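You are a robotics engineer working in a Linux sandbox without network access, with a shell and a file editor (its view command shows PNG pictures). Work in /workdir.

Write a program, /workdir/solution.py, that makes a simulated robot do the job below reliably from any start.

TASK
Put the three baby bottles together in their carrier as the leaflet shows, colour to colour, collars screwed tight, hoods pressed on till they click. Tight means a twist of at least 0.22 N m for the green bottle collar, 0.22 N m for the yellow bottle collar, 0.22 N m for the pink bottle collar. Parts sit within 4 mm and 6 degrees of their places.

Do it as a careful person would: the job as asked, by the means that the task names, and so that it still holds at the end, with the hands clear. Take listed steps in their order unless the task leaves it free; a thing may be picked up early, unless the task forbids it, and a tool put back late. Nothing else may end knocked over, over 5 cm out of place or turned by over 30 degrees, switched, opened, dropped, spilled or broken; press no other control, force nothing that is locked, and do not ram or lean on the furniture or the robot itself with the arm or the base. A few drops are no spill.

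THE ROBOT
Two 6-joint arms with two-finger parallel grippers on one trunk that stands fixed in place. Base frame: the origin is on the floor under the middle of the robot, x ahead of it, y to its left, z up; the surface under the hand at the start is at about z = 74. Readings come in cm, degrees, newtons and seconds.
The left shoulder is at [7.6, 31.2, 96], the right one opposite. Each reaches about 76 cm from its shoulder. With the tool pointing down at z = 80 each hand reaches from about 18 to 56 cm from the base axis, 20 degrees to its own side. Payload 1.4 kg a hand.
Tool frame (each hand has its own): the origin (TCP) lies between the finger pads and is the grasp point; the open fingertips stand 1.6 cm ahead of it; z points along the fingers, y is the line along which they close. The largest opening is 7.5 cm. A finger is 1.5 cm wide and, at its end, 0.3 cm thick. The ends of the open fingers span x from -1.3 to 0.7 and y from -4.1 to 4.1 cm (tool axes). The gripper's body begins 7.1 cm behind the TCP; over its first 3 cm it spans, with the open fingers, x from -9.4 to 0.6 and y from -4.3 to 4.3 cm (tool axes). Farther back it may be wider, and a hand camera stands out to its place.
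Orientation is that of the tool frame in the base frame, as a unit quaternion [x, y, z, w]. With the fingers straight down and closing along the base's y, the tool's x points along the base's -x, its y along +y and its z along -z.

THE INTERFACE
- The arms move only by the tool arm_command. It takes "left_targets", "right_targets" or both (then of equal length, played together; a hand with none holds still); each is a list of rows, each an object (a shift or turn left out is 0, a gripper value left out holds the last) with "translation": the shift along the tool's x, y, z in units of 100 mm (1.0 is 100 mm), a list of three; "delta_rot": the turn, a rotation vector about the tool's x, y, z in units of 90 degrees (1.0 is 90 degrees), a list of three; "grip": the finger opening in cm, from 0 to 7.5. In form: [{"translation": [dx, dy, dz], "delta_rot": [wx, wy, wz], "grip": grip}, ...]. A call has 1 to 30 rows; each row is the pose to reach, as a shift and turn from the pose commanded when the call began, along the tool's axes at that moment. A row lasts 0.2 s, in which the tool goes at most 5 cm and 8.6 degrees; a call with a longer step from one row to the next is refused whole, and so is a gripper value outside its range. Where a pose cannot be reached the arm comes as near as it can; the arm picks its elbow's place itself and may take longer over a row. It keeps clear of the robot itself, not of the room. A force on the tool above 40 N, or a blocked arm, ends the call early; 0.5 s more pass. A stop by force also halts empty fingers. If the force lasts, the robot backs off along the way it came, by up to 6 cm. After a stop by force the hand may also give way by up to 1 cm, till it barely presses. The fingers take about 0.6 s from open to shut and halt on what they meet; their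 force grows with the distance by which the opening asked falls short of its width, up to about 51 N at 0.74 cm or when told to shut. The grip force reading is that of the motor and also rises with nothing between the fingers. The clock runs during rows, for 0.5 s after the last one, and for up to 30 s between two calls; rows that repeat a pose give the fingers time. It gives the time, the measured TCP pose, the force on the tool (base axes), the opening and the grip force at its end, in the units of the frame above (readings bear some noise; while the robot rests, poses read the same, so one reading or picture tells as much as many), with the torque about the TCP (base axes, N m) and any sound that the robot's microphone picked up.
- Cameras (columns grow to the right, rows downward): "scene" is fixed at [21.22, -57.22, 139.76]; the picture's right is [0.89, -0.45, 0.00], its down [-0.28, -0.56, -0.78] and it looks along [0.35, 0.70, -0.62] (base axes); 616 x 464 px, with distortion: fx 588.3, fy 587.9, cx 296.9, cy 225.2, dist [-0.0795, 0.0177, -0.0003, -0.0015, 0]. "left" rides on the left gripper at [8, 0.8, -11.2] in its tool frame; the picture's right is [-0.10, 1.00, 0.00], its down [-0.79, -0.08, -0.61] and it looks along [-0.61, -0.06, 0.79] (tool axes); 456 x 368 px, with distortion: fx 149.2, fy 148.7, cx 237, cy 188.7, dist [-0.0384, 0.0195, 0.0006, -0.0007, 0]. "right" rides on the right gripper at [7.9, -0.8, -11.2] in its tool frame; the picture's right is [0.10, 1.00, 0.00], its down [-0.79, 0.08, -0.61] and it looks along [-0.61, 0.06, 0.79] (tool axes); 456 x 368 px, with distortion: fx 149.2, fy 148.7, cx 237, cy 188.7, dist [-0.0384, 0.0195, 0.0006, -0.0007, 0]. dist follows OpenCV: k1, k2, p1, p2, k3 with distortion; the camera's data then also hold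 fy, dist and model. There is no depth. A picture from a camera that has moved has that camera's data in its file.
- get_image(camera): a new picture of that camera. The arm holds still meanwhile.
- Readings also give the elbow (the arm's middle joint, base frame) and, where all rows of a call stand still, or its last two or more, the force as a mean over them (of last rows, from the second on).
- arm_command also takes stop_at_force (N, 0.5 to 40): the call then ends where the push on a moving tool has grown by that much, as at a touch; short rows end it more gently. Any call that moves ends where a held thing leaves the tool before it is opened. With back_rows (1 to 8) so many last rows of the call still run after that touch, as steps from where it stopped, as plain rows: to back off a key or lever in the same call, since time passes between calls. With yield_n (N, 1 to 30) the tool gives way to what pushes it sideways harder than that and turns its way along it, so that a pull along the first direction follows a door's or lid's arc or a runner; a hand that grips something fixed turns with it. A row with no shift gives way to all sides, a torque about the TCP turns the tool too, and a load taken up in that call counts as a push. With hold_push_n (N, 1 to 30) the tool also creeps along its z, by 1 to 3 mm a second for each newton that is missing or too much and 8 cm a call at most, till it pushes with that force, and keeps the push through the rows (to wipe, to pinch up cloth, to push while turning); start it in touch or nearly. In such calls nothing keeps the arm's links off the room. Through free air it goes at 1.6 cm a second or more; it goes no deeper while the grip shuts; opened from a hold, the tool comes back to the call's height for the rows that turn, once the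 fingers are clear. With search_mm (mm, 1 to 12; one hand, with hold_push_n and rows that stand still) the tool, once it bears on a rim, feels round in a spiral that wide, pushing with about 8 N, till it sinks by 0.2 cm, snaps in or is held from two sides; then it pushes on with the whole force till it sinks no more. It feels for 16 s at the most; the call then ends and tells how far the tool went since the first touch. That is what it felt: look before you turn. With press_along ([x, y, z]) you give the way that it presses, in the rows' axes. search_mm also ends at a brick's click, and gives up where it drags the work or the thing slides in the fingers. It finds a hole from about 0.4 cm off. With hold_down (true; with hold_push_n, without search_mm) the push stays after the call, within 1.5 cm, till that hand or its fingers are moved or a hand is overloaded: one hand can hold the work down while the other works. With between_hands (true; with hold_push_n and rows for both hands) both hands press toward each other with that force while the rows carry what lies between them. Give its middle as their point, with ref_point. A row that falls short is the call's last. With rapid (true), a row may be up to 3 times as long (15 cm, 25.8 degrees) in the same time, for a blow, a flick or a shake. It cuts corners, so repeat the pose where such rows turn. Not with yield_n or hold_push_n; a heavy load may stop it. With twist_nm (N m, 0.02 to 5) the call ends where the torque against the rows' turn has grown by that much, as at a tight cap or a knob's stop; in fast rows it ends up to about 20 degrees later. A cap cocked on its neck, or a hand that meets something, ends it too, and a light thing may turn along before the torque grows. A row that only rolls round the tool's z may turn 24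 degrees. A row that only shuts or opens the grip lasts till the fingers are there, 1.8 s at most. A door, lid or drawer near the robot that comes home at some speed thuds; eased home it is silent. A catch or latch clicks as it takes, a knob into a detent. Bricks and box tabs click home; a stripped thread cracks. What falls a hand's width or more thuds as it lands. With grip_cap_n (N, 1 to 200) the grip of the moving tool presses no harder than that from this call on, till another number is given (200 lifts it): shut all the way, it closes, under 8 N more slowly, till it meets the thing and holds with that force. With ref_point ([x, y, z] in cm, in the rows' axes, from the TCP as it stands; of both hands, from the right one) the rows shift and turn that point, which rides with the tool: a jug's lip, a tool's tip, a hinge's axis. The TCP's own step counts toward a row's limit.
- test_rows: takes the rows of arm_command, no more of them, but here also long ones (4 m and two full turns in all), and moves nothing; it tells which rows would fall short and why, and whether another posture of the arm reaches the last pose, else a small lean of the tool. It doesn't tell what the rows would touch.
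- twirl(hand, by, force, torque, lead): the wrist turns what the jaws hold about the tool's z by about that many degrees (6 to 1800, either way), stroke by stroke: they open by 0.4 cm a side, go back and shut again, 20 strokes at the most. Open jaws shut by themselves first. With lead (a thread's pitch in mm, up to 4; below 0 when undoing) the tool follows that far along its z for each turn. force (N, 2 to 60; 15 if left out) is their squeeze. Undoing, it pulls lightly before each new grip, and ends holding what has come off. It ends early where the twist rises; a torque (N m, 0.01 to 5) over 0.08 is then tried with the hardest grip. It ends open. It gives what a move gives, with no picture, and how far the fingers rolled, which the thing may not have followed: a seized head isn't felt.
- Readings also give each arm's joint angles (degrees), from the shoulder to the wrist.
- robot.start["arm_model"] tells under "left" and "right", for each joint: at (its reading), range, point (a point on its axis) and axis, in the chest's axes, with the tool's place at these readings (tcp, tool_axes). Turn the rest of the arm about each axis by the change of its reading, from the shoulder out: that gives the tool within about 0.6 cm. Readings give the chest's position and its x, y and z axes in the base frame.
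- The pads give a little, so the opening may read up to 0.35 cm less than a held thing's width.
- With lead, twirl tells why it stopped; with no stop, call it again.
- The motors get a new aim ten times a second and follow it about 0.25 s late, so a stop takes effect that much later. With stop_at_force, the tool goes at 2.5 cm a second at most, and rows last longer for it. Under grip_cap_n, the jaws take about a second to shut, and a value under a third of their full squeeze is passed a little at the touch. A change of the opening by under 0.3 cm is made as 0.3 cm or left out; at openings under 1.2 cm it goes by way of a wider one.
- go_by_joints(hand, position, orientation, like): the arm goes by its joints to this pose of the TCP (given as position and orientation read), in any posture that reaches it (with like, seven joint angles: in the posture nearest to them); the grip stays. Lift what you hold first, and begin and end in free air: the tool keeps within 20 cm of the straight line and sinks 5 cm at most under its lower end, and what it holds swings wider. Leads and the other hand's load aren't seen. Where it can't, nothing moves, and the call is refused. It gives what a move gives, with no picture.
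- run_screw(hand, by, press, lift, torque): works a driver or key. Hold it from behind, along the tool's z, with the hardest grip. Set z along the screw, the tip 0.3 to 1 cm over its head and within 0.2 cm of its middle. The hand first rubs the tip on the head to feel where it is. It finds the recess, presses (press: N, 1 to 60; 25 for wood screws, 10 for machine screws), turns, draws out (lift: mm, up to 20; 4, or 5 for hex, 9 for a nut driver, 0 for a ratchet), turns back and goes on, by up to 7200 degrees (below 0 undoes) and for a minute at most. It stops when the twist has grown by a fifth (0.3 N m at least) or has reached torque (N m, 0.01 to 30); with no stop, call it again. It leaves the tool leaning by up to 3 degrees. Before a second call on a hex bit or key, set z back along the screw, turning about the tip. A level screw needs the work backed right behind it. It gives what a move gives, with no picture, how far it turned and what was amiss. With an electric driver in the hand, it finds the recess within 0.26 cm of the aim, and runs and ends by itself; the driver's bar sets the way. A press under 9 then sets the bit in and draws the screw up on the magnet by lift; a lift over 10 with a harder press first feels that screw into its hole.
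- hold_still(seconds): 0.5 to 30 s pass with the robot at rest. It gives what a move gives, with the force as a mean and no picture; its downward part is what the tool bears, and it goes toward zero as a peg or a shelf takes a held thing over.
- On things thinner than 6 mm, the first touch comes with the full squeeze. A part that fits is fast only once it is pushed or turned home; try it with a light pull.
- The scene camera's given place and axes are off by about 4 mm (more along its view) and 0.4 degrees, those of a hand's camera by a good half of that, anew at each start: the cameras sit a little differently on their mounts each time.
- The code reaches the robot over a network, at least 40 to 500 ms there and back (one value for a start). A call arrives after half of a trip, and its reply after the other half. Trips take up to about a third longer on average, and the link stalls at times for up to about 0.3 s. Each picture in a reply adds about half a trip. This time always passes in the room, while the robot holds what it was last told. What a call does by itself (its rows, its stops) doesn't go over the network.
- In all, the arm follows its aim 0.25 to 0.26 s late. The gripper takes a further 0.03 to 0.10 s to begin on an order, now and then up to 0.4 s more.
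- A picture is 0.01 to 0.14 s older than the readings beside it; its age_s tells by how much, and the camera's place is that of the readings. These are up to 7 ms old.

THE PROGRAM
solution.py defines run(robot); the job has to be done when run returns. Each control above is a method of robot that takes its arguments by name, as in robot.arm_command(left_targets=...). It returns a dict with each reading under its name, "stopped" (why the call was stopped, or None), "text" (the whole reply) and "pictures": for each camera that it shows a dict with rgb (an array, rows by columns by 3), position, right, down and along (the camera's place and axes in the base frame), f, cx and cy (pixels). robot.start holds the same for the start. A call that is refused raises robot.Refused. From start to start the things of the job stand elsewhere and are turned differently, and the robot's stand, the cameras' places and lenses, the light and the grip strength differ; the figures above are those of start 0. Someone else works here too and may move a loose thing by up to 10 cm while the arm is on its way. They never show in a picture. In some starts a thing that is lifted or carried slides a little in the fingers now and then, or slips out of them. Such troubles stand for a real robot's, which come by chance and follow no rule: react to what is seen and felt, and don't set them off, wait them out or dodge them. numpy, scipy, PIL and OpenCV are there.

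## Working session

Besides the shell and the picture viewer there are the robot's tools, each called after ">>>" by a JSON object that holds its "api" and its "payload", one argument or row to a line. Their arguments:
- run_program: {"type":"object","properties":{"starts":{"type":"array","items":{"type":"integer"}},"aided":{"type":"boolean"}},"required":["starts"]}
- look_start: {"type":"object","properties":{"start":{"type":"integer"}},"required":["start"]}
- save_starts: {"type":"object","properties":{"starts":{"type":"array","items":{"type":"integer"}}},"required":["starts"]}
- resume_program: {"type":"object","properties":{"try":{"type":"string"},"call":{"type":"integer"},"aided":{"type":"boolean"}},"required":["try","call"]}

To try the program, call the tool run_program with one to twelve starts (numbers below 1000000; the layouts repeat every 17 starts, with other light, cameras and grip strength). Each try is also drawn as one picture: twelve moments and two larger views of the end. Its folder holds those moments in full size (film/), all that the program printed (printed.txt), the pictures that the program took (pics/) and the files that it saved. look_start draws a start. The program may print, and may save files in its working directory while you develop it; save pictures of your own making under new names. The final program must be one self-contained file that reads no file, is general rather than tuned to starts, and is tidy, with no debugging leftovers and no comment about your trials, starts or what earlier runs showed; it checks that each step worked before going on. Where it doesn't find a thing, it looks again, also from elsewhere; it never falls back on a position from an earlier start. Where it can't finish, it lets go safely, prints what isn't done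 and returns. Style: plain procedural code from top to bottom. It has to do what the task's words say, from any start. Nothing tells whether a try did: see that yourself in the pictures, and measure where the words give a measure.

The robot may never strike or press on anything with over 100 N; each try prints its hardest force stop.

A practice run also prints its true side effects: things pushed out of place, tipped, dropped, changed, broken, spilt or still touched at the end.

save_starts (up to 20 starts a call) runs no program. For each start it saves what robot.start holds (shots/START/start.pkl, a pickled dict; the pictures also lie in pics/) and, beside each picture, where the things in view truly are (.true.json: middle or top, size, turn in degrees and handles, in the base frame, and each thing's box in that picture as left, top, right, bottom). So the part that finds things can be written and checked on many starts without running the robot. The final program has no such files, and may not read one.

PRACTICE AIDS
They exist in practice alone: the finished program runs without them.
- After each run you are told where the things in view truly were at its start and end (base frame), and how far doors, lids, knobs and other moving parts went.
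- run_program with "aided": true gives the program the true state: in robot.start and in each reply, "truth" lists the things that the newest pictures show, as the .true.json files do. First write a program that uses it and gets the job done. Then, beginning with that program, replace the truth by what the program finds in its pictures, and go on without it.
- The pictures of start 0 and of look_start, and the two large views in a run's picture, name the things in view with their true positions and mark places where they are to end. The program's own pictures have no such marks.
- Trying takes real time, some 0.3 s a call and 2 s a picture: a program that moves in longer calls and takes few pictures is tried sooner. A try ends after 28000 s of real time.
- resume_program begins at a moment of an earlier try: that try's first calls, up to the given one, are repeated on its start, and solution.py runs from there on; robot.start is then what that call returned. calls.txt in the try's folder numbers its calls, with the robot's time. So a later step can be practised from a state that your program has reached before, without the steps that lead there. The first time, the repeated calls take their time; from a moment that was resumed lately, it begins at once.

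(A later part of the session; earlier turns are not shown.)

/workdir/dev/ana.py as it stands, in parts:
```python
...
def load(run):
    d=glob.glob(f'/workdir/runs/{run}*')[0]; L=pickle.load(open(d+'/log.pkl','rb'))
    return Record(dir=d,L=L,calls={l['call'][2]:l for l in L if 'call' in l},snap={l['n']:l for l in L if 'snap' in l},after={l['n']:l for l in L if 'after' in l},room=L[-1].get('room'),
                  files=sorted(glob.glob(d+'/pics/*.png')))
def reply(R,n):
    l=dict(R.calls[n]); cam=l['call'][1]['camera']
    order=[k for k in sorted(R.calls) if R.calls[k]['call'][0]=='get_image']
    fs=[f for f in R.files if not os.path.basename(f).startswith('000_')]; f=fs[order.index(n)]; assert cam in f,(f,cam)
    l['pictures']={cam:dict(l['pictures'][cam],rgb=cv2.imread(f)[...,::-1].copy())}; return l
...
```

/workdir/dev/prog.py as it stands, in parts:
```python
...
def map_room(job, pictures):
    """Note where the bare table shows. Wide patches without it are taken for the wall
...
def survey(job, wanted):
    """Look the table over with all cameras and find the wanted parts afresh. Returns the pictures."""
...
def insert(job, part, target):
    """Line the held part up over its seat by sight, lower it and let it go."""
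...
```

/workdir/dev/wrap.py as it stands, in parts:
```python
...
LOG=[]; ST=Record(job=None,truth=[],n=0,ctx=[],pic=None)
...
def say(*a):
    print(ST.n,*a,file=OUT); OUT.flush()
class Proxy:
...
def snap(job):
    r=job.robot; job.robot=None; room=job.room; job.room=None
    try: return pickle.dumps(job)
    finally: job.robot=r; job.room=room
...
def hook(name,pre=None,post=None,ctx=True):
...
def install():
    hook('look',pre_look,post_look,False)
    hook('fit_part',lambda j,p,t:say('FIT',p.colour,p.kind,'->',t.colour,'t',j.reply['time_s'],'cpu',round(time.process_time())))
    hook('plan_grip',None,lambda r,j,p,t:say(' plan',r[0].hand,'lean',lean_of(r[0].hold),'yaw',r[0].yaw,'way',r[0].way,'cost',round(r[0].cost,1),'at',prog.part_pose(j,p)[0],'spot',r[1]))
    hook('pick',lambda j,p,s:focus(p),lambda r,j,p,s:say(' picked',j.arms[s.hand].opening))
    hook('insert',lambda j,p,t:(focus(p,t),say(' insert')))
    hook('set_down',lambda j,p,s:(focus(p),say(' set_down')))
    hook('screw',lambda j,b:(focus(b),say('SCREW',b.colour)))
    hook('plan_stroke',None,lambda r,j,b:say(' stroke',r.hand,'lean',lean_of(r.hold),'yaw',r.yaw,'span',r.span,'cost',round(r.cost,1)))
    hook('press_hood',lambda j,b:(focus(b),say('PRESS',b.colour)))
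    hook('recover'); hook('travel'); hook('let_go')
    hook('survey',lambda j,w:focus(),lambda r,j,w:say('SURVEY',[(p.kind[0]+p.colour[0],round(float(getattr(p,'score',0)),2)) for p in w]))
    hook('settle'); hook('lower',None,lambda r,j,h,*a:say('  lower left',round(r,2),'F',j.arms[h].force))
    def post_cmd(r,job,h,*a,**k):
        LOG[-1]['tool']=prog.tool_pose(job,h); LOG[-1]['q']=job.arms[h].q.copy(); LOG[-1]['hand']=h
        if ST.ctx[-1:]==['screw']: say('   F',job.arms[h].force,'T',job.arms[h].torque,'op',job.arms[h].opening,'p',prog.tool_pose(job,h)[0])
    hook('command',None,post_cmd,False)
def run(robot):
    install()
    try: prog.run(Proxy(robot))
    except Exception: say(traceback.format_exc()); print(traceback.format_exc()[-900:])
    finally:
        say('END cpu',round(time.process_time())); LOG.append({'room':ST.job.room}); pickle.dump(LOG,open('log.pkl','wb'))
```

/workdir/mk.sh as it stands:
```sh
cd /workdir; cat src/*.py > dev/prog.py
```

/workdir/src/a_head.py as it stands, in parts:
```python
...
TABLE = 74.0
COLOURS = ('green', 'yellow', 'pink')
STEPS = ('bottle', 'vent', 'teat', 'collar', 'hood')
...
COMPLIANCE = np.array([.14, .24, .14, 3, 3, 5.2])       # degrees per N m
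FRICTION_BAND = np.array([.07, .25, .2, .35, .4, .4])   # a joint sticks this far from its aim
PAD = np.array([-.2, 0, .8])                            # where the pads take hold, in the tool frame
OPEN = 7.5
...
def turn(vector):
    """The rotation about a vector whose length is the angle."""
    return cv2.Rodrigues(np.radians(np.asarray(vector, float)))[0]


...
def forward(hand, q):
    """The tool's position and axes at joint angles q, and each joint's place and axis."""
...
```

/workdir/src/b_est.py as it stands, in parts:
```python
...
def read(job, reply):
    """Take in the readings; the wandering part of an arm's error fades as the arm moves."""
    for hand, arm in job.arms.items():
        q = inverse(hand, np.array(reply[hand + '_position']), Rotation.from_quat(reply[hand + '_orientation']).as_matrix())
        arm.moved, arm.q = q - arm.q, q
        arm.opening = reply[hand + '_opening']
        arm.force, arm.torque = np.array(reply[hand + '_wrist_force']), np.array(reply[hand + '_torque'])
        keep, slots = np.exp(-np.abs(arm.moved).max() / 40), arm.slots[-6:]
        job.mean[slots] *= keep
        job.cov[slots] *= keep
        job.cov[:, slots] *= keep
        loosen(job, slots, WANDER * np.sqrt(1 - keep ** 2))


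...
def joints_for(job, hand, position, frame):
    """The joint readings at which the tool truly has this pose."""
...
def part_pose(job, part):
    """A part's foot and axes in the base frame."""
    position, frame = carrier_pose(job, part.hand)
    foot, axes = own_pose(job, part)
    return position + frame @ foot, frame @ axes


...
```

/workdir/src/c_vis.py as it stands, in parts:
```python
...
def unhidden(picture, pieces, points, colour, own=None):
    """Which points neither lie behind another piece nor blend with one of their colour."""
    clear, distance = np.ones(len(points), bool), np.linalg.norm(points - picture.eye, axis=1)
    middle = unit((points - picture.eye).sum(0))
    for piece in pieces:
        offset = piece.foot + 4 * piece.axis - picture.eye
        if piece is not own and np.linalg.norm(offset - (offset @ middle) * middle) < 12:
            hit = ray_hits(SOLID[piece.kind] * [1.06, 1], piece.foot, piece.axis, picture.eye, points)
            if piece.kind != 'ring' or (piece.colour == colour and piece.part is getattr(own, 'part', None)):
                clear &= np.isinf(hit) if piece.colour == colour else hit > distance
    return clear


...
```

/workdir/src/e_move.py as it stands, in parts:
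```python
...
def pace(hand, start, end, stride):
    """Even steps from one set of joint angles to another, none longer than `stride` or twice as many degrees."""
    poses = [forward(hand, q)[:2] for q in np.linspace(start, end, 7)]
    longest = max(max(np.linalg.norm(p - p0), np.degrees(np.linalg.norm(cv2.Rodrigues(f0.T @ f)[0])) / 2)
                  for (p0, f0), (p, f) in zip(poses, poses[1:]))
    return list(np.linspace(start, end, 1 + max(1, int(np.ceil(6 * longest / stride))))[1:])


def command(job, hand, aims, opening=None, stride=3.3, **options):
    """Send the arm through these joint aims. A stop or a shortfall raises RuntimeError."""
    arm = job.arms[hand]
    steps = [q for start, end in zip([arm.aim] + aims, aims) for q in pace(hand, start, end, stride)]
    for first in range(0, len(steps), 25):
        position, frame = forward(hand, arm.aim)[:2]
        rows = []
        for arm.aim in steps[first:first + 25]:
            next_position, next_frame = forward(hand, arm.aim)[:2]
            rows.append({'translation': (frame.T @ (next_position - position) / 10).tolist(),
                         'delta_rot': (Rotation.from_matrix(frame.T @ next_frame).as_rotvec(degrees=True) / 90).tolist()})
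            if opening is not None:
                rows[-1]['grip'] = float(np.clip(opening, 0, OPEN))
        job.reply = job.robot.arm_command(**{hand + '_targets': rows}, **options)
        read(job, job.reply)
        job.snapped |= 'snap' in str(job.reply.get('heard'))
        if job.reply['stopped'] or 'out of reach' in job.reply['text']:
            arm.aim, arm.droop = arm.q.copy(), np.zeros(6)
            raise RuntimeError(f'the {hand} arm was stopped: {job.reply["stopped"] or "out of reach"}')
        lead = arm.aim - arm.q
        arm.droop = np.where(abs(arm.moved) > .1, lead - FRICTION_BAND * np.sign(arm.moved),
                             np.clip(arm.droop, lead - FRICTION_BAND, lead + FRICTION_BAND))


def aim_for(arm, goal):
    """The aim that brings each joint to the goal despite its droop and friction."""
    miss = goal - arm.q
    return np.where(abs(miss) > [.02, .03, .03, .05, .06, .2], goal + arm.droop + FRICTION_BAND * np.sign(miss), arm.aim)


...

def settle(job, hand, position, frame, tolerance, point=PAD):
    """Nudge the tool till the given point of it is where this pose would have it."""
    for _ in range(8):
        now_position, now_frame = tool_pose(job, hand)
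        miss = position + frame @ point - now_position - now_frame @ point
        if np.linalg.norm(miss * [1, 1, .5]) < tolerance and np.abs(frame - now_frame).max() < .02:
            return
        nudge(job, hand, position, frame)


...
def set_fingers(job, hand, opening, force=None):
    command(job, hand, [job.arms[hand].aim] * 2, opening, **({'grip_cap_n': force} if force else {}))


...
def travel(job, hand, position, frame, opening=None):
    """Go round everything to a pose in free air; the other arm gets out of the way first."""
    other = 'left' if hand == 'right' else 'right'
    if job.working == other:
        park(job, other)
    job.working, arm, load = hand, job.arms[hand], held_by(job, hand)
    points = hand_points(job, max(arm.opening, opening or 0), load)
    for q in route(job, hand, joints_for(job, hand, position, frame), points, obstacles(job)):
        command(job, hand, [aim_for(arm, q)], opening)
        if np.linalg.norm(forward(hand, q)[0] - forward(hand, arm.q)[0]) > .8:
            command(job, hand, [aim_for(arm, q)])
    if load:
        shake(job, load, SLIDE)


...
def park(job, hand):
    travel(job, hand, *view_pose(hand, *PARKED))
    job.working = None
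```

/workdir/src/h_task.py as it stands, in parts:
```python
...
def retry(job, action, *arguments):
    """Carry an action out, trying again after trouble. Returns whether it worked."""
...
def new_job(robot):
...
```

```bash
cd /workdir; cat > dev/s1.py <<'E'
import sys; sys.path.insert(0,'/workdir/dev')
from ana import *
D=pickle.load(open('runs/032_start7/steps.pkl','rb'))
for k,(d,i,aim,q,F,t) in enumerate(D):
    pa,Fa=forward('left',aim)[:2]; p,Fq=forward('left',q)[:2]; out=turn([0,0,-20])
    w=Rotation.from_matrix(Fq@Fa.T).as_rotvec(degrees=True)
    print(d if i==0 else '  ',t,(p-pa)@out,w@out,'F',F@out)
E
python dev/s1.py
```

```text
[0, 0, 0] 6.4 [-0.03 -0.26 -0.21] [-0.52  0.43  0.42] F [ 5.16 -0.14  2.5 ]
   7.7 [-0.03 -0.27 -0.22] [-0.52  0.43  0.42] F [ 4.37 -0.32  2.3 ]
   8.9 [-0.04 -0.28 -0.22] [-0.5   0.44  0.31] F [4.07 0.52 0.9 ]
   10.1 [-0.04 -0.28 -0.23] [-0.5   0.44  0.31] F [ 3.56 -0.73  1.6 ]
   11.3 [-0.05 -0.28 -0.23] [-0.5   0.44  0.31] F [3.62 0.57 2.5 ]
[0, 0, -3] 13.9 [-0.43 -0.2  -0.45] [-0.42  1.27  0.35] F [11.88 -1.64  0.6 ]
   15.1 [-0.22 -0.22 -0.4 ] [-0.54  0.66  0.31] F [10.4  -0.79  0.9 ]
   16.3 [-0.22 -0.22 -0.4 ] [-0.54  0.66  0.31] F [ 9.53 -0.47  0.4 ]
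   17.5 [-0.22 -0.22 -0.39] [-0.43  0.68  0.33] F [ 9.89 -0.87  0.5 ]
   18.8 [-0.22 -0.22 -0.39] [-0.43  0.68  0.33] F [ 8.73 -1.18 -0.3 ]
[0, 0, -0.8] 20.9 [-0.28 -0.25 -0.17] [-0.43  0.79  0.21] F [7.3 0.1 0.3]
   22.1 [-0.18 -0.26 -0.17] [-0.37  0.46  0.22] F [ 7.57 -0.33  1.  ]
   23.3 [-0.18 -0.26 -0.17] [-0.37  0.46  0.22] F [ 6.48 -1.15  0.2 ]
   24.5 [-0.18 -0.26 -0.17] [-0.37  0.46  0.22] F [ 5.96 -0.6   0.7 ]
   25.8 [-0.18 -0.26 -0.17] [-0.37  0.46  0.22] F [ 6.54 -1.02  0.4 ]
[0, 0, 4] 28.4 [ 0.41 -0.25  0.09] [-0.44 -1.2   0.28] F [-7.66  0.3  -2.2 ]
   29.6 [ 0.1  -0.24  0.04] [-0.45 -0.49  0.3 ] F [-8.43  0.66 -2.1 ]
   30.8 [ 0.11 -0.24  0.05] [-0.45 -0.49  0.3 ] F [-8.42  0.34 -3.1 ]
   32.0 [ 0.11 -0.24  0.05] [-0.45 -0.49  0.3 ] F [-6.98  0.76 -2.2 ]
   33.2 [ 0.12 -0.24  0.05] [-0.45 -0.49  0.3 ] F [-6.65  0.13 -2.  ]
[0, 2, 0] 35.6 [ 0.07 -0.13 -0.07] [ 0.16 -0.16  0.52] F [ 6.13 -0.75  2.  ]
   36.9 [ 0.07 -0.11 -0.05] [ 0.16 -0.16  0.52] F [-0.14  0.38 -0.4 ]
   38.1 [ 0.08 -0.11 -0.05] [ 0.16 -0.16  0.52] F [ 0.97 -0.61 -0.2 ]
   39.3 [ 0.08 -0.11 -0.04] [ 0.16 -0.16  0.52] F [ 0.38  0.14 -0.9 ]
   40.5 [ 0.08 -0.11 -0.04] [ 0.16 -0.16  0.52] F [-0.43 -0.58 -1.7 ]
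[-2, 0, 0] 42.9 [-0.45  0.   -0.34] [0.16 1.26 0.45] F [ 8.65 -1.54  1.8 ]
   44.1 [-0.23 -0.01 -0.3 ] [0.15 0.66 0.43] F [ 9.79 -0.59  0.5 ]
   45.3 [-0.24 -0.   -0.3 ] [0.15 0.66 0.43] F [ 9.01 -0.77  1.5 ]
   46.5 [-0.24  0.01 -0.29] [0.15 0.66 0.43] F [ 7.79 -1.53  1.8 ]
   47.7 [-0.24  0.01 -0.29] [0.15 0.66 0.43] F [ 7.15 -0.06  1.  ]
[0.5, 0, 0] 49.9 [ 0.01 -0.01  0.12] [ 0.23 -0.49  0.42] F [-9.63  0.43 -3.3 ]
   51.1 [ 0.02 -0.    0.12] [ 0.23 -0.49  0.42] F [-9.59 -1.15 -2.6 ]
   52.3 [ 0.02 -0.    0.12] [ 0.23 -0.49  0.42] F [-8.34 -0.48 -3.2 ]
   53.5 [ 0.03 -0.    0.12] [ 0.23 -0.49  0.42] F [-8.14 -0.73 -1.5 ]
   54.7 [ 0.03 -0.    0.12] [ 0.23 -0.49  0.42] F [-7.13 -0.89 -1.  ]
[0, 0, 0] 58.6 [-0.15  0.04 -0.29] [ 0.56  0.44 -0.27] F [ 7.24 -0.02  0.8 ]
   59.8 [-0.15  0.04 -0.29] [ 0.56  0.44 -0.27] F [5.91 0.13 0.6 ]
   61.0 [-0.16  0.03 -0.28] [ 0.56  0.44 -0.27] F [ 6.01 -0.15  0.1 ]
   62.3 [-0.16  0.03 -0.28] [ 0.56  0.44 -0.27] F [ 5.29 -0.2   0.4 ]
   63.5 [-0.17  0.03 -0.28] [ 0.45  0.42 -0.28] F [5.37 0.46 0.3 ]
[0, 0, -3] 66.0 [-0.39  0.08  0.14] [ 0.53  0.56 -0.16] F [-0.68  0.71  2.5 ]
   67.3 [-0.2   0.05  0.05] [ 0.48  0.2  -0.16] F [-0.6  -0.11  2.1 ]
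   68.5 [-0.21  0.05  0.04] [ 0.48  0.2  -0.16] F [-1.19 -0.54  2.2 ]
   69.7 [-0.2   0.06  0.04] [ 0.48  0.2  -0.16] F [-1.79 -0.33  1.4 ]
   70.9 [-0.2   0.06  0.03] [ 0.48  0.2  -0.16] F [-3.32  0.92  1.3 ]
[0, 0, -0.8] 73.0 [-0.26  0.06  0.23] [ 0.48  0.2  -0.16] F [ 1.18 -0.32  2.8 ]
   74.2 [-0.17  0.06  0.21] [ 0.5   0.09 -0.16] F [ 0.22 -0.03  1.6 ]
   75.4 [-0.17  0.06  0.2 ] [ 0.48  0.2  -0.16] F [-0.57  0.11  1.7 ]
   76.7 [-0.18  0.06  0.19] [ 0.48  0.2  -0.16] F [-0.11  0.6   1.6 ]
   77.9 [-0.16  0.07  0.17] [ 0.5   0.09 -0.16] F [-0.8   0.45  1.4 ]
[0, 0, 4] 80.4 [ 0.31  0.07 -0.25] [ 0.39 -0.64 -0.18] F [ 0.11  0.57 -3.4 ]
   81.6 [ 0.04  0.06 -0.23] [ 0.52 -0.03 -0.16] F [-1.5  -0.55 -3.4 ]
   82.8 [ 0.04  0.06 -0.22] [ 0.54 -0.14 -0.16] F [ 0.03  0.22 -2.  ]
   84.1 [ 0.05  0.06 -0.21] [ 0.54 -0.14 -0.16] F [ 0.26  0.73 -2.5 ]
   85.3 [ 0.06  0.05 -0.2 ] [ 0.54 -0.14 -0.16] F [ 0.21 -0.56 -2.2 ]
[0, 2, 0] 87.7 [ 0.17  0.03 -0.19] [ 0.45 -0.13  0.76] F [ 7.11  0.35 -0.2 ]
   88.9 [ 0.15  0.02 -0.19] [ 0.36 -0.15  0.53] F [ 6.07 -0.02  0.6 ]
   90.2 [ 0.15  0.02 -0.19] [ 0.36 -0.15  0.53] F [ 6.07 -0.88  0.9 ]
   91.4 [ 0.14  0.03 -0.19] [ 0.36 -0.15  0.53] F [ 4.65 -1.08  0.5 ]
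   92.6 [ 0.14  0.03 -0.19] [ 0.36 -0.15  0.53] F [ 4.25 -0.26 -0.2 ]
[-2, 0, 0] 94.9 [-0.23  0.1  -0.14] [0.4  0.91 0.54] F [ 6.72 -0.32  1.5 ]
   96.1 [-0.18  0.08 -0.19] [0.33 0.66 0.54] F [ 3.38 -1.11  0.  ]
   97.3 [-0.18  0.08 -0.18] [0.33 0.66 0.54] F [ 3.43 -0.35 -0.2 ]
   98.5 [-0.18  0.09 -0.18] [0.35 0.54 0.52] F [ 2.2  -0.79 -0.1 ]
   99.8 [-0.18  0.09 -0.18] [0.35 0.54 0.52] F [2.29 0.73 0.4 ]
[0.5, 0, 0] 101.9 [-0.22  0.09 -0.01] [0.41 0.21 0.53] F [-6.54 -0.15 -0.8 ]
   103.1 [-0.18  0.09 -0.  ] [0.43 0.09 0.53] F [-5.17 -0.71 -1.5 ]
   104.3 [-0.17  0.09 -0.  ] [0.43 0.09 0.53] F [-4.63 -0.73 -1.1 ]
   105.5 [-0.17  0.09 -0.  ] [0.43 0.09 0.53] F [-5.09 -0.04 -1.  ]
   106.8 [-0.17  0.11 -0.  ] [0.43 0.09 0.53] F [-4.91 -2.   -0.5 ]
```

```bash
cd /workdir; python - <<'E'
import re
def sub(f,a,b,n=1):
    s=open(f).read(); assert s.count(a)>=1,(f,a); open(f,'w').write(s.replace(a,b) if n==0 else s.replace(a,b,n))
s=open('src/e_move.py').read()
i=s.index('def command('); j=s.index('def settle(')
s=s[:i]+'''def command(job, hand, aims, opening=None, stride=3.3, rest=4, **options):
    """Send the arm through these joint aims and let it come to rest. A stop or a shortfall raises RuntimeError."""
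    arm = job.arms[hand]
    steps = [q for start, end in zip([arm.aim] + aims, aims) for q in pace(hand, start, end, stride)] + aims[-1:] * rest
    for first in range(0, len(steps), 30):
        position, frame = forward(hand, arm.aim)[:2]
        rows = []
        for arm.aim in steps[first:first + 30]:
            next_position, next_frame = forward(hand, arm.aim)[:2]
            rows.append({'translation': (frame.T @ (next_position - position) / 10).tolist(),
                         'delta_rot': (Rotation.from_matrix(frame.T @ next_frame).as_rotvec(degrees=True) / 90).tolist()})
            if opening is not None:
                rows[-1]['grip'] = float(np.clip(opening, 0, OPEN))
        job.reply = job.robot.arm_command(**{hand + '_targets': rows}, **options)
        read(job, job.reply)
        job.snapped |= 'snap' in str(job.reply.get('heard'))
        if job.reply['stopped'] or 'out of reach' in job.reply['text']:
            arm.aim, arm.lead = arm.q.copy(), np.zeros(6)
            raise RuntimeError(f'the {hand} arm was stopped: {job.reply["stopped"] or "out of reach"}')


def move_joints(job, hand, goal, **options):
    """Move through free air, aiming ahead by as much as the soft joints have lately fallen short."""
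    arm = job.arms[hand]
    command(job, hand, [goal + arm.lead], **options)
    arm.lead = np.clip(arm.lead + .6 * (goal - arm.q), -5, 5)


def nudge(job, hand, position, frame, stride=.5, **options):
    move_joints(job, hand, joints_for(job, hand, position, frame), stride=stride, **options)


'''+s[j:]
s=s.replace('''        command(job, hand, [aim_for(arm, q)], opening)
        if np.linalg.norm(forward(hand, q)[0] - forward(hand, arm.q)[0]) > .8:
            command(job, hand, [aim_for(arm, q)])
''','''        move_joints(job, hand, q, opening=opening)
        if np.linalg.norm(forward(hand, q)[0] - forward(hand, arm.q)[0]) > .8:
            move_joints(job, hand, q)
''')
s=s.replace("command(job, hand, [job.arms[hand].aim] * 2, opening, **","command(job, hand, [job.arms[hand].aim], opening, **")
open('src/e_move.py','w').write(s)
sub('src/a_head.py',"FRICTION_BAND = np.array([.07, .25, .2, .35, .4, .4])   # a joint sticks this far from its aim\n","")
sub('src/b_est.py',"        arm.moved, arm.q = q - arm.q, q\n","        moved, arm.q = q - arm.q, q\n")
sub('src/b_est.py',"np.abs(arm.moved)","np.abs(moved)")
sub('src/h_task.py',"droop","lead",0)
sub('src/c_vis.py',"if piece.kind != 'ring' or (piece.colour == colour and piece.part is getattr(own, 'part', None)):","if piece.kind != 'ring' or piece.colour == colour:")
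s=open('src/h_task.py').read()
i=s.index('def run(robot)')
s=s[:i]+'''def find_everything(job):
    """Survey the table, and note what else stands on it."""
    map_room(job, survey(job, job.parts))
    feet = {id(part): part_pose(job, part)[0] for part in job.parts if part.known}
    job.spread = ConvexHull([foot[:2] for foot in feet.values()]).equations
    job.posts = [(*feet[id(part)][:2], radius, TABLE + top) for part in job.parts if part.kind == 'vent' and part.known
                 for radius, top in ((4.5, 1), (1, 5.5))]
    rings = sorted((part for part in job.parts if part.kind == 'ring'), key=lambda ring: -feet[id(ring)][0])
    job.targets = {ring.colour: ring for ring in rings}


def complete(job, kind, colour):
    """Carry out one step of the leaflet on one bottle. Returns whether it worked."""
    target = job.targets[colour]
    choices = [part for part in job.parts if part.kind == kind and (part.colour == colour or part.colour not in COLOURS)]
    part = min(choices, key=lambda p: part_pose(job, p)[0][0])
    if not retry(job, fit_part, part, target):
        return False
    if kind == 'bottle':
        job.targets[colour] = part
    finish = {'collar': screw, 'hood': press_hood}.get(kind)
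    return not finish or retry(job, finish, target)


def run(robot):
    job = new_job(robot)
    find_everything(job)
    for kind in STEPS:
        for colour in job.targets:
            if not complete(job, kind, colour):
                print(f'Not done: the {kind} of the {colour} bottle, and all that comes after it.')
                return
    park(job, job.working)
    print('All three bottles are put together.')
'''
open('src/h_task.py','w').write(s)
s=open('dev/wrap.py').read()
s=s.replace("    hook('recover');","""    def pre_complete(job,kind,colour):
        say('STEP',kind,colour); room=job.room; LOG.append({'step':snap(job),'n':ST.n,'what':(kind,colour)})
    hook('complete',pre_complete,None,False)
    hook('recover');""")
s+='''
def resume(robot,run_dir,n):
    import glob
    install(); L=pickle.load(open(glob.glob(f'/workdir/runs/{run_dir}*')[0]+'/log.pkl','rb'))
    l=[l for l in L if 'step' in l and l['n']==n][0]; job=pickle.loads(l['step']); job.room=L[-1]['room']; job.robot=Proxy(robot); ST.n=n; ST.job=job
    todo=[(k,c) for k in prog.STEPS for c in job.targets]
    try:
        for k,c in todo[todo.index(l['what']):]:
            if not prog.complete(job,k,c): print('not done',k,c); break
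        else: prog.park(job,job.working); print('all done')
    except Exception: say(traceback.format_exc()); print(traceback.format_exc()[-900:])
    finally:
        say('END cpu',round(time.process_time())); LOG.append({'room':ST.job.room}); pickle.dump(LOG,open('log.pkl','wb'))
'''
open('dev/wrap.py','w').write(s)
E
sh mk.sh; echo "import sys; sys.path.insert(0,'/workdir/dev')
from wrap import run" > solution.py; cp solution.py dev/sol_dev.py; python -c "import solution"
```

```text
(no output)
```

>>> {"api": "run_program", "payload": {
  "starts": [7],
  "aided": true
}}

```text
start 7: the program ran to its end; ended at 1054 s after 584 calls; force stops 0; side effects: none; picture: runs/033_start7/film.png
truly, at the start (base frame, cm): bottle carrier middle [53.0, 10.0, 75.9], turned -90.0 degrees; green sleeved bottle middle [38.1, 32.1, 79.6], turned -151.0 degrees; vent tube middle [49.5, 38.5, 79.3], turned -107.0 degrees; teat middle [34.8, 19.1, 76.1], turned -100.0 degrees; yellow sleeved bottle middle [46.5, 53.3, 79.6], turned 154.0 degrees; vent tube middle [55.7, 36.6, 79.3], turned -107.0 degrees; teat middle [67.4, -17.8, 76.1], turned -175.0 degrees; pink sleeved bottle middle [62.7, 23.7, 79.6], turned -89.0 degrees; vent tube middle [62.0, 34.7, 79.3], turned -107.0 degrees; teat middle [63.6, 10.5, 76.1], turned 88.0 degrees; green bottle collar middle [38.2, 5.0, 75.3], turned 7.0 degrees; green bottle hood middle [62.7, 3.1, 76.0], turned -113.0 degrees; yellow bottle collar middle [42.1, -11.0, 75.3], turned -4.0 degrees; yellow bottle hood middle [50.7, -19.9, 76.0], turned 115.0 degrees; pink bottle collar middle [57.1, -9.3, 75.3], turned 73.0 degrees; pink bottle hood middle [40.0, -3.6, 76.0], turned -45.0 degrees
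truly, at the end (base frame, cm): bottle carrier middle [53.3, 9.9, 75.9], turned -90.0 degrees; green sleeved bottle middle [53.2, 17.9, 80.3], turned -164.0 degrees; vent tube middle [53.3, 1.9, 81.9], turned -153.0 degrees; teat middle [53.2, 1.9, 88.4], turned -111.0 degrees; yellow sleeved bottle middle [53.3, 9.8, 80.3], turned 110.0 degrees; vent tube middle [53.3, 9.9, 81.9], turned -137.0 degrees; teat middle [67.4, -17.8, 76.1], turned -175.0 degrees; pink sleeved bottle middle [53.3, 1.8, 80.3], turned -119.0 degrees; vent tube middle [53.2, 17.9, 81.9], turned -124.0 degrees; teat middle [63.6, 10.5, 76.1], turned 88.0 degrees; green bottle hood middle [62.7, 3.1, 76.0], turned -113.0 degrees; yellow bottle collar middle [42.1, -11.0, 75.3], turned -4.0 degrees; yellow bottle hood middle [50.7, -19.9, 76.0], turned 115.0 degrees; pink bottle collar middle [57.1, -9.3, 75.3], turned 73.0 degrees; pink bottle hood middle [40.0, -3.6, 76.0], turned -45.0 degrees; bottle leaflet middle [81.0, 16.1, 87.3], turned -100.0 degrees
Trouble: the pink bottle caught on the way in
Trouble: the pink bottle caught on the way in
Trouble: the yellow bottle does not sit right
Trouble: the yellow bottle does not sit right
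Trouble: the yellow bottle does not sit right
Trouble: the green bottle does not sit right
Trouble: no hand can take the white teat to its place
Trouble: no hand can take the white teat to its place
Trouble: no hand can take the white teat to its place
Trouble: no hand can take the white teat to its place
Trouble: no hand can take the white teat to its place
Trouble: no hand can take the white teat to its place
Not done: the teat of the yellow bottle, and all that comes after it.
```

```bash
cd /workdir; cut -c1-200 runs/033_start7/trace.txt | sed -n 10,150p
```

```text
20 SURVEY [('rg', 0.58), ('ry', 0.43), ('rp', 0.75), ('bg', 0.54), ('by', 0.81), ('bp', 0.72), ('vb', 0.67), ('vb', 0.68), ('vb', 0.71), ('tw', 0.72), ('tw', 0.75), ('tw', 0.8), ('cg', 0.72), ('cy', 0
20 STEP bottle pink
20 FIT pink bottle -> pink t 38.1 cpu 12
20  plan left lean 30 yaw 0 way [0. 0. 1.] cost 0.4 at [63.63 23.81 73.99] spot None
23   look left bottle 1.0/0.90 tilt 0.0/0 e[ 0.91  0.12 -0.01]
29   look left bottle 1.0/0.92 tilt 0.1/0 e[ 0.89  0.11 -0.01]
35   look left bottle* 1.0/0.91 tilt 1.2/1 e[0.83 0.13 0.12]
35  picked 3.5
35  insert
38   look left bottle* 0.8/0.81 tilt 0.8/1 e[0.78 0.12 0.18] | ring 0.6/0.95 tilt 0.1/0 e[ 0.85 -0.06  0.  ] | REL [-0.08  0.19  0.18] | off [-0.5   0.46  6.48]
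41   look scene bottle* 0.3/0.96 tilt 0.9/1 e[ 0.78 -0.    0.08] | ring 0.3/0.79 tilt 0.1/0 e[ 0.86 -0.07  0.  ] | REL [-0.08  0.07  0.08] | off [ 0.1  -0.02  6.88]
46   lower left -0.13 F [ 2.4 -1.3  1.1]
47   look left bottle* 0.6/0.80 tilt 0.4/0 e[0.81 0.05 0.1 ] | ring 0.6/0.86 tilt 0.1/0 e[ 0.83 -0.05 -0.  ] | REL [-0.02  0.1   0.1 ] | off [-0.05  0.13  3.7 ]
56   look left bottle* 0.6/0.78 tilt 0.2/0 e[0.73 0.04 0.1 ] | ring 0.6/0.90 tilt 0.1/0 e[ 0.82 -0.05 -0.  ] | REL [-0.09  0.08  0.1 ] | off [-0.1  0.1  3.8]
64   look left bottle* 0.6/0.82 tilt 0.2/1 e[0.77 0.07 0.17] | ring 0.6/0.94 tilt 0.1/0 e[ 0.81 -0.04 -0.01] | REL [-0.04  0.11  0.18] | off [0.07 0.01 3.88]
71   lower left 2.43 F [ 1.2  0.6 13.3]
72 TROUBLE the pink bottle caught on the way in
72 FIT pink bottle -> pink t 140.0 cpu 14
72  insert
74   look left bottle* 0.8/0.87 tilt 1.3/2 e[0.74 0.12 0.13] | ring 0.6/0.92 tilt 0.1/0 e[ 0.78  0.05 -0.01] | REL [-0.05  0.06  0.14] | off [ 0.36 -0.2   6.14]
78   look scene bottle* 0.3/0.91 tilt 0.5/1 e[0.78 0.06 0.08] | ring 0.3/0.72 tilt 0.1/0 e[ 0.8   0.04 -0.01] | REL [-0.03  0.03  0.08] | off [ 0.03 -0.06  6.58]
82   lower left -0.15 F [-2.6  1.7  0.8]
83   look left bottle* 0.6/0.86 tilt 0.4/0 e[0.78 0.12 0.11] | ring 0.6/0.83 tilt 0.1/0 e[ 0.8   0.05 -0.01] | REL [-0.02  0.07  0.11] | off [-0.16 -0.03  3.71]
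91   look left bottle* 0.6/0.84 tilt 0.1/0 e[0.71 0.05 0.1 ] | ring 0.6/0.87 tilt 0.1/0 e[ 0.8   0.06 -0.01] | REL [-0.1  -0.01  0.11] | off [-0.1  -0.02  3.71]
98   lower left 2.54 F [ 1.8 -1.8  9.6]
99 TROUBLE the pink bottle caught on the way in
99 FIT pink bottle -> pink t 183.5 cpu 15
99  insert
101   look left bottle* 0.8/0.86 tilt 0.3/1 e[0.7  0.13 0.16] | ring 0.6/0.90 tilt 0.1/0 e[ 0.79  0.04 -0.01] | REL [-0.09  0.09  0.16] | off [0.19 0.02 6.16]
103   look scene bottle* 0.3/0.99 tilt 0.6/1 e[0.68 0.07 0.18] | ring 0.3/0.82 tilt 0.1/0 e[ 0.81  0.03 -0.01] | REL [-0.13  0.03  0.19] | off [0.12 0.05 6.39]
108   lower left -0.4 F [-9.4  5.  -2. ]
109   look left bottle* 0.6/0.82 tilt 0.7/1 e[0.67 0.12 0.19] | ring 0.5/0.70 tilt 0.1/0 e[ 0.81  0.04 -0.01] | REL [-0.14  0.08  0.2 ] | off [-0.2 -0.   3.5]
117   look left bottle* 0.6/0.78 tilt 0.2/0 e[0.65 0.12 0.19] | ring 0.6/0.89 tilt 0.1/0 e[ 0.81  0.05 -0.01] | REL [-0.16  0.07  0.2 ] | off [-0.06 -0.05  3.8 ]
130   lower left 0.2 F [ 4.5 -2.2  6.4]
135   look left bottle 0.3/0.80 tilt 0.0/0 e[0.7  0.06 0.39] | ring 0.2/0.85 tilt 0.1/0 e[ 0.71  0.04 -0.01] | REL [-0.02  0.02  0.39] | off [0.04 0.02 0.39]
135 STEP bottle yellow
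135 FIT yellow bottle -> yellow t 242.0 cpu 16
135  plan left lean 20 yaw 30 way [0. 0. 1.] cost 0.0 at [47.21 53.65 73.99] spot None
137   look left bottle 1.0/0.85 tilt 0.1/0 e[ 0.72  0.34 -0.01]
141   look left bottle 1.0/0.90 tilt 0.1/0 e[ 0.72  0.33 -0.01]
146   look left bottle* 1.0/0.91 tilt 1.3/2 e[0.57 0.19 0.28]
146  picked 3.5
146  insert
149   look left bottle* 0.8/0.91 tilt 0.8/1 e[0.68 0.14 0.36] | ring 0.6/0.79 tilt 0.2/0 e[0.75 0.1  0.06] | REL [-0.08  0.04  0.31] | off [-0.32 -0.22  7.31]
152   look scene bottle* 0.3/0.67 tilt 0.2/1 e[0.66 0.23 0.33] | ring 0.4/0.64 tilt 0.2/0 e[0.75 0.1  0.06] | REL [-0.09  0.13  0.27] | off [-0.07 -0.08  6.57]
156   lower left -0.08 F [ 6.4 -3.   0.1]
157   look left bottle* 0.6/0.83 tilt 0.3/1 e[0.68 0.08 0.28] | ring 0.6/0.63 tilt 0.2/0 e[0.74 0.11 0.05] | REL [-0.06 -0.03  0.23] | off [-0.03 -0.03  3.63]
169   lower left 0.22 F [ 3.2 -2.8  9.8]
174   look left bottle 0.2/0.24 tilt 1.8/0 e[0.83 0.13 0.23] | ring 0.2/0.74 tilt 0.2/0 e[0.93 0.03 0.05] | REL [-0.1   0.1   0.17] | off [-0.12  0.03  0.17]
174 TROUBLE the yellow bottle does not sit right
174 FIT yellow bottle -> yellow t 317.8 cpu 19
174  plan left lean 20 yaw 345 way [0. 0. 1.] cost 0.0 at [53.91  9.96 74.93] spot None
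176   look left bottle 0.2/0.29 tilt 1.6/0 e[0.81 0.12 0.24]
180   look left bottle 0.4/0.67 tilt 1.9/0 e[0.61 0.06 0.53] stray bp:0.4
186   look left bottle* 0.7/0.86 tilt 2.0/1 e[0.68 0.06 0.37]
186  picked 3.46
186  insert
188   look left bottle* 0.8/0.88 tilt 1.1/1 e[0.69 0.08 0.29] | ring 0.6/0.72 tilt 0.2/0 e[0.85 0.03 0.05] | REL [-0.17  0.05  0.24] | off [ 0.21 -0.23  7.15]
190   look scene bottle* 0.3/0.69 tilt 0.5/2 e[0.69 0.04 0.36] | ring 0.4/0.72 tilt 0.2/0 e[0.84 0.05 0.05] | REL [-0.14 -0.    0.31] | off [ 0.   -0.01  6.71]
194   lower left -0.26 F [ 5.5 -2.1 -1.5]
195   look left bottle* 0.6/0.86 tilt 0.2/3 e[0.7  0.1  0.27] | ring 0.5/0.63 tilt 0.3/0 e[0.82 0.04 0.05] | REL [-0.12  0.06  0.23] | off [-0.12  0.07  3.43]
199   look left bottle* 0.6/0.90 tilt 0.4/2 e[0.72 0.01 0.28] | ring 0.6/0.61 tilt 0.3/0 e[0.8  0.04 0.05] | REL [-0.07 -0.03  0.23] | off [ 0.07 -0.02  3.73]
214   lower left 0.08 F [ 1.6 -0.1 10.8]
219   look left bottle 0.1/0.17 tilt 0.1/0 e[0.77 0.09 0.09] | ring 0.2/0.78 tilt 0.3/0 e[0.9  0.01 0.04] | REL [-0.13  0.07  0.05] | off [-0.13  0.08  0.05]
219 TROUBLE the yellow bottle does not sit right
219 FIT yellow bottle -> yellow t 395.8 cpu 22
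219  plan left lean 20 yaw 345 way [0. 0. 1.] cost 0.1 at [53.87  9.99 74.79] spot None
221   look left bottle 0.1/0.09 tilt 0.2/0 e[0.83 0.08 0.12]
225   look left bottle 0.3/0.64 tilt 1.1/0 e[0.73 0.09 0.35]
232   look left bottle* 0.7/0.87 tilt 1.5/0 e[0.76 0.06 0.19]
232  picked 3.46
232  insert
234   look left bottle* 0.8/0.89 tilt 1.5/1 e[0.7  0.01 0.2 ] | ring 0.6/0.87 tilt 0.3/0 e[0.79 0.   0.04] | REL [-0.09  0.01  0.16] | off [ 0.34 -0.17  7.16]
237   look scene bottle* 0.3/0.66 tilt 0.4/2 e[0.73 0.07 0.13] | ring 0.4/0.77 tilt 0.3/0 e[0.78 0.02 0.04] | REL [-0.05  0.05  0.09] | off [ 0.09 -0.15  6.49]
240   lower left 0.02 F [-4.5  1.6 -3.6]
241   look left bottle* 0.6/0.88 tilt 0.3/2 e[0.81 0.04 0.13] | ring 0.4/0.91 tilt 0.3/0 e[0.77 0.02 0.04] | REL [0.04 0.02 0.1 ] | off [-0.36  0.05  3.8 ]
245   look left bottle* 0.6/0.85 tilt 0.5/2 e[0.77 0.07 0.15] | ring 0.6/0.49 tilt 0.3/0 e[0.76 0.03 0.04] | REL [0.02 0.05 0.12] | off [-0.03 -0.05  3.72]
258   lower left 0.16 F [ 5.3 -1.4  7.8]
263   look left bottle 0.1/0.00 tilt 0.3/0 e[ 0.81 -0.14  0.15] | ring 0.2/0.96 tilt 0.3/0 e[0.87 0.01 0.03] | REL [-0.06 -0.15  0.12] | off [-0.13 -0.04  0.12]
263 TROUBLE the yellow bottle does not sit right
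263 FIT yellow bottle -> yellow t 471.0 cpu 25
263  plan left lean 20 yaw 345 way [0. 0. 1.] cost 0.1 at [53.93  9.87 74.85] spot None
265   look left bottle 0.2/0.31 tilt 0.2/0 e[ 0.85 -0.15  0.17]
270   look left bottle 0.3/0.64 tilt 1.8/0 e[0.71 0.02 0.47]
276   look left bottle* 0.7/0.90 tilt 1.8/0 e[0.71 0.09 0.32]
276  picked 3.5
276  insert
278   look left bottle* 0.8/0.90 tilt 1.1/1 e[0.74 0.08 0.31] | ring 0.6/0.75 tilt 0.3/0 e[0.8  0.02 0.03] | REL [-0.05  0.06  0.28] | off [ 0.15 -0.06  7.08]
280   look scene bottle* 0.3/0.69 tilt 0.5/1 e[0.73 0.1  0.29] | ring 0.3/0.69 tilt 0.3/0 e[0.79 0.03 0.03] | REL [-0.06  0.07  0.26] | off [ 0.09 -0.05  6.66]
283   lower left 0.01 F [10.5 -4.5  0.6]
284   look left bottle* 0.6/0.87 tilt 0.1/2 e[0.67 0.09 0.34] | ring 0.5/0.50 tilt 0.3/0 e[0.78 0.02 0.03] | REL [-0.11  0.07  0.31] | off [-0.21  0.08  3.71]
287   look left bottle* 0.6/0.87 tilt 0.6/2 e[0.68 0.11 0.3 ] | ring 0.6/0.58 tilt 0.3/0 e[0.76 0.02 0.02] | REL [-0.08  0.09  0.28] | off [ 0.08 -0.03  3.68]
297   lower left 0.19 F [-1.5  0.6  4.1]
302   look left bottle 0.2/0.43 tilt 1.9/0 e[0.77 0.02 0.2 ] | ring 0.2/0.49 tilt 0.3/0 e[ 0.91 -0.04  0.02] | REL [-0.14  0.06  0.18] | off [-0.22  0.09  0.19]
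302 STEP bottle green
302 FIT green bottle -> green t 538.5 cpu 28
302  plan left lean 15 yaw 0 way [0. 0. 1.] cost 0.1 at [38.76 32.31 74.  ] spot None
304   look left bottle 1.0/0.72 tilt 0.1/0 e[0.68 0.23 0.  ] stray bp:0.4
309   look left bottle 1.0/0.78 tilt 0.1/0 e[0.68 0.23 0.  ] stray bp:0.3
314   look left bottle* 1.0/0.82 tilt 1.8/2 e[0.59 0.27 0.3 ] stray bp:0.3
314  picked 3.61
314  insert
316   look left bottle* 0.8/0.81 tilt 0.8/0 e[0.67 0.21 0.24] | ring 0.6/0.96 tilt 0.1/0 e[ 0.66  0.16 -0.03] | REL [0.01 0.05 0.27] | off [ 0.35 -0.11  6.87]
318   look scene bottle* 0.2/0.60 tilt 0.2/1 e[0.7  0.17 0.26] | ring 0.3/0.95 tilt 0.1/0 e[ 0.66  0.16 -0.03] | REL [0.04 0.01 0.29] | off [-0.07  0.02  6.49]
321   lower left -0.08 F [ 7.9 -2.1 -0.1]
322   look left bottle* 0.5/0.81 tilt 0.2/1 e[0.72 0.16 0.2 ] | ring 0.5/0.63 tilt 0.1/0 e[ 0.65  0.17 -0.03] | REL [ 0.06 -0.01  0.24] | off [-0.16 -0.11  3.64] stray bp:0.4
325   look left bottle* 0.6/0.82 tilt 0.2/1 e[0.68 0.2  0.18] | ring 0.6/0.76 tilt 0.1/0 e[ 0.65  0.18 -0.03] | REL [0.03 0.02 0.21] | off [ 0.06 -0.07  3.81]
340   lower left 0.1 F [ 4.3 -0.8 12.3]
345   look left bottle 0.1/0.17 tilt 2.7/0 e[0.9  0.17 0.04] | ring 0.3/0.92 tilt 0.1/0 e[ 0.74  0.18 -0.03] | REL [ 0.16 -0.02  0.08] | off [-0.1   0.14  0.08]
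345 TROUBLE the green bottle does not sit right
345 FIT green bottle -> green t 616.6 cpu 33
345  plan left lean 15 yaw 345 way [0. 0. 1.] cost 0.2 at [53.84 18.22 74.75] spot None
347   look left bottle 0.1/0.00 tilt 2.7/0 e[0.89 0.17 0.05]
352   look left bottle 0.2/0.39 tilt 2.5/0 e[0.65 0.19 0.41]
357   look left bottle* 0.6/0.78 tilt 1.1/1 e[0.73 0.14 0.15]
357  picked 3.46
357  insert
359   look left bottle* 0.7/0.77 tilt 0.7/1 e[0.76 0.18 0.16] | ring 0.6/0.95 tilt 0.1/0 e[ 0.67  0.18 -0.03] | REL [0.09 0.   0.2 ] | off [-0.26 -0.04  6.1 ]
364   look scene bottle* 0.3/0.62 tilt 0.1/1 e[0.75 0.16 0.17] | ring 0.3/1.00 tilt 0.1/0 e[ 0.67  0.17 -0.03] | REL [ 0.08 -0.01  0.2 ] | off [-0.01 -0.    6.5 ]
368   lower left 0.03 F [11.2 -3.2  0.6]
369   look left bottle* 0.5/0.76 tilt 0.4/1 e[0.71 0.18 0.21] | ring 0.6/0.62 tilt 0.1/0 e[ 0.67  0.17 -0.04] | REL [0.04 0.01 0.24] | off [-0.02 -0.    3.84]
383   lower left 0.19 F [ 1.6 -0.7  5.5]
388   look left bottle 0.1/0.64 tilt 0.4/0 e[0.7  0.04 0.16] | ring 0.2/1.00 tilt 0.1/0 e[ 0.75  0.18 -0.04] | REL [-0.05 -0.14  0.19] | off [-0.18 -0.    0.19]
388 STEP vent pink
388 FIT blue vent -> pink t 692.0 cpu 36
388  plan left lean 35 yaw 15 way [0. 0. 1.] cost 0.1 at [50.31 38.8  74.8 ] spot None
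390   look left vent 1.0/0.84 tilt 0.1/0 e[0.81 0.28 0.  ]
395   look left vent 0.9/0.74 tilt 0.1/0 e[ 0.81  0.29 -0.  ]
400   look left vent* 0.7/0.73 tilt 0.9/3 e[ 0.88  0.44 -0.09]
400  picked 3.42
400  insert
403   look left vent* 0.7/0.72 tilt 1.5/1 e[ 0.96  0.   -0.14] | bottle 0.1/0.67 tilt 0.5/0 e[ 0.77 -0.06  0.02] | REL [ 0.18  0.06 -0.17] | off [ 0.17 -0.23 11.83]
407   look scene vent* 0.0/0.00 tilt 0.6/2 e[ 0.94 -0.07 -0.08] | bottle 0.1/0.75 tilt 0.5/0 e[ 0.77 -0.06  0.02] | REL [ 0.16 -0.01 -0.1 ] | off [-0.16  0.07 11.  ]
420   lower left -0.65 F [-1.6  1.1  1.5]
421   look left vent* 0.6/0.72 tilt 1.4/2 e[ 0.91 -0.03 -0.27] | bottle 0.5/0.66 tilt 0.6/0 e[ 0.78 -0.05  0.02] | REL [ 0.13  0.03 -0.29] | off [-0.48  0.27  2.21]
424   look left vent* 0.7/0.77 tilt 0.8/1 e[ 0.85  0.02 -0.23] | bottle 0.5/0.58 tilt 0.6/0 e[ 0.8  -0.06  0.03] | REL [ 0.05  0.07 -0.25] | off [-0.11  0.08  2.75]
433   lower left -0.03 F [-3.4  2.   2. ]
438   look left vent 0.4/0.95 tilt 1.4/0 e[ 0.7   0.02 -0.09] | bottle 0.4/0.64 tilt 0.6/0 e[ 0.83 -0.1   0.03] | REL [-0.13  0.12 -0.12] | off [-0.07  0.07 -0.12]
438 STEP vent yellow
438 FIT blue vent -> yellow t 785.3 cpu 39
438  plan left lean 25 yaw 15 way [0. 0. 1.] cost 0.1 at [56.47 36.8  74.82] spot None
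```

```bash
cd /workdir; ls -l --time-style=full-iso runs/029_start*/printed.txt runs/029_start*/pics/000_scene.png runs/030*/pics/0{00_scene,01*}.png runs/030*/printed.txt| awk '{print $7,$9}'; python dev/ana.py 033 60 -5 29 35 64 135 146 174 180 219
```

```text
00:00:00.000000000 runs/029_start10/pics/000_scene.png
01:19:51.667740872 runs/029_start10/printed.txt
00:00:00.000000000 runs/029_start15/pics/000_scene.png
01:20:26.785634073 runs/029_start15/printed.txt
00:00:00.000000000 runs/029_start2/pics/000_scene.png
01:19:49.672637175 runs/029_start2/printed.txt
00:00:00.000000000 runs/029_start3/pics/000_scene.png
01:19:44.040032516 runs/029_start3/printed.txt
00:00:00.000000000 runs/029_start7/pics/000_scene.png
01:19:52.093632610 runs/029_start7/printed.txt
00:00:00.000000000 runs/029_start9/pics/000_scene.png
01:20:22.075684721 runs/029_start9/printed.txt
00:00:00.000000000 runs/030_start7/pics/000_scene.png
01:49:11.103003607 runs/030_start7/printed.txtls: cannot access 'runs/030*/pics/001*.png': No such file or directory
```

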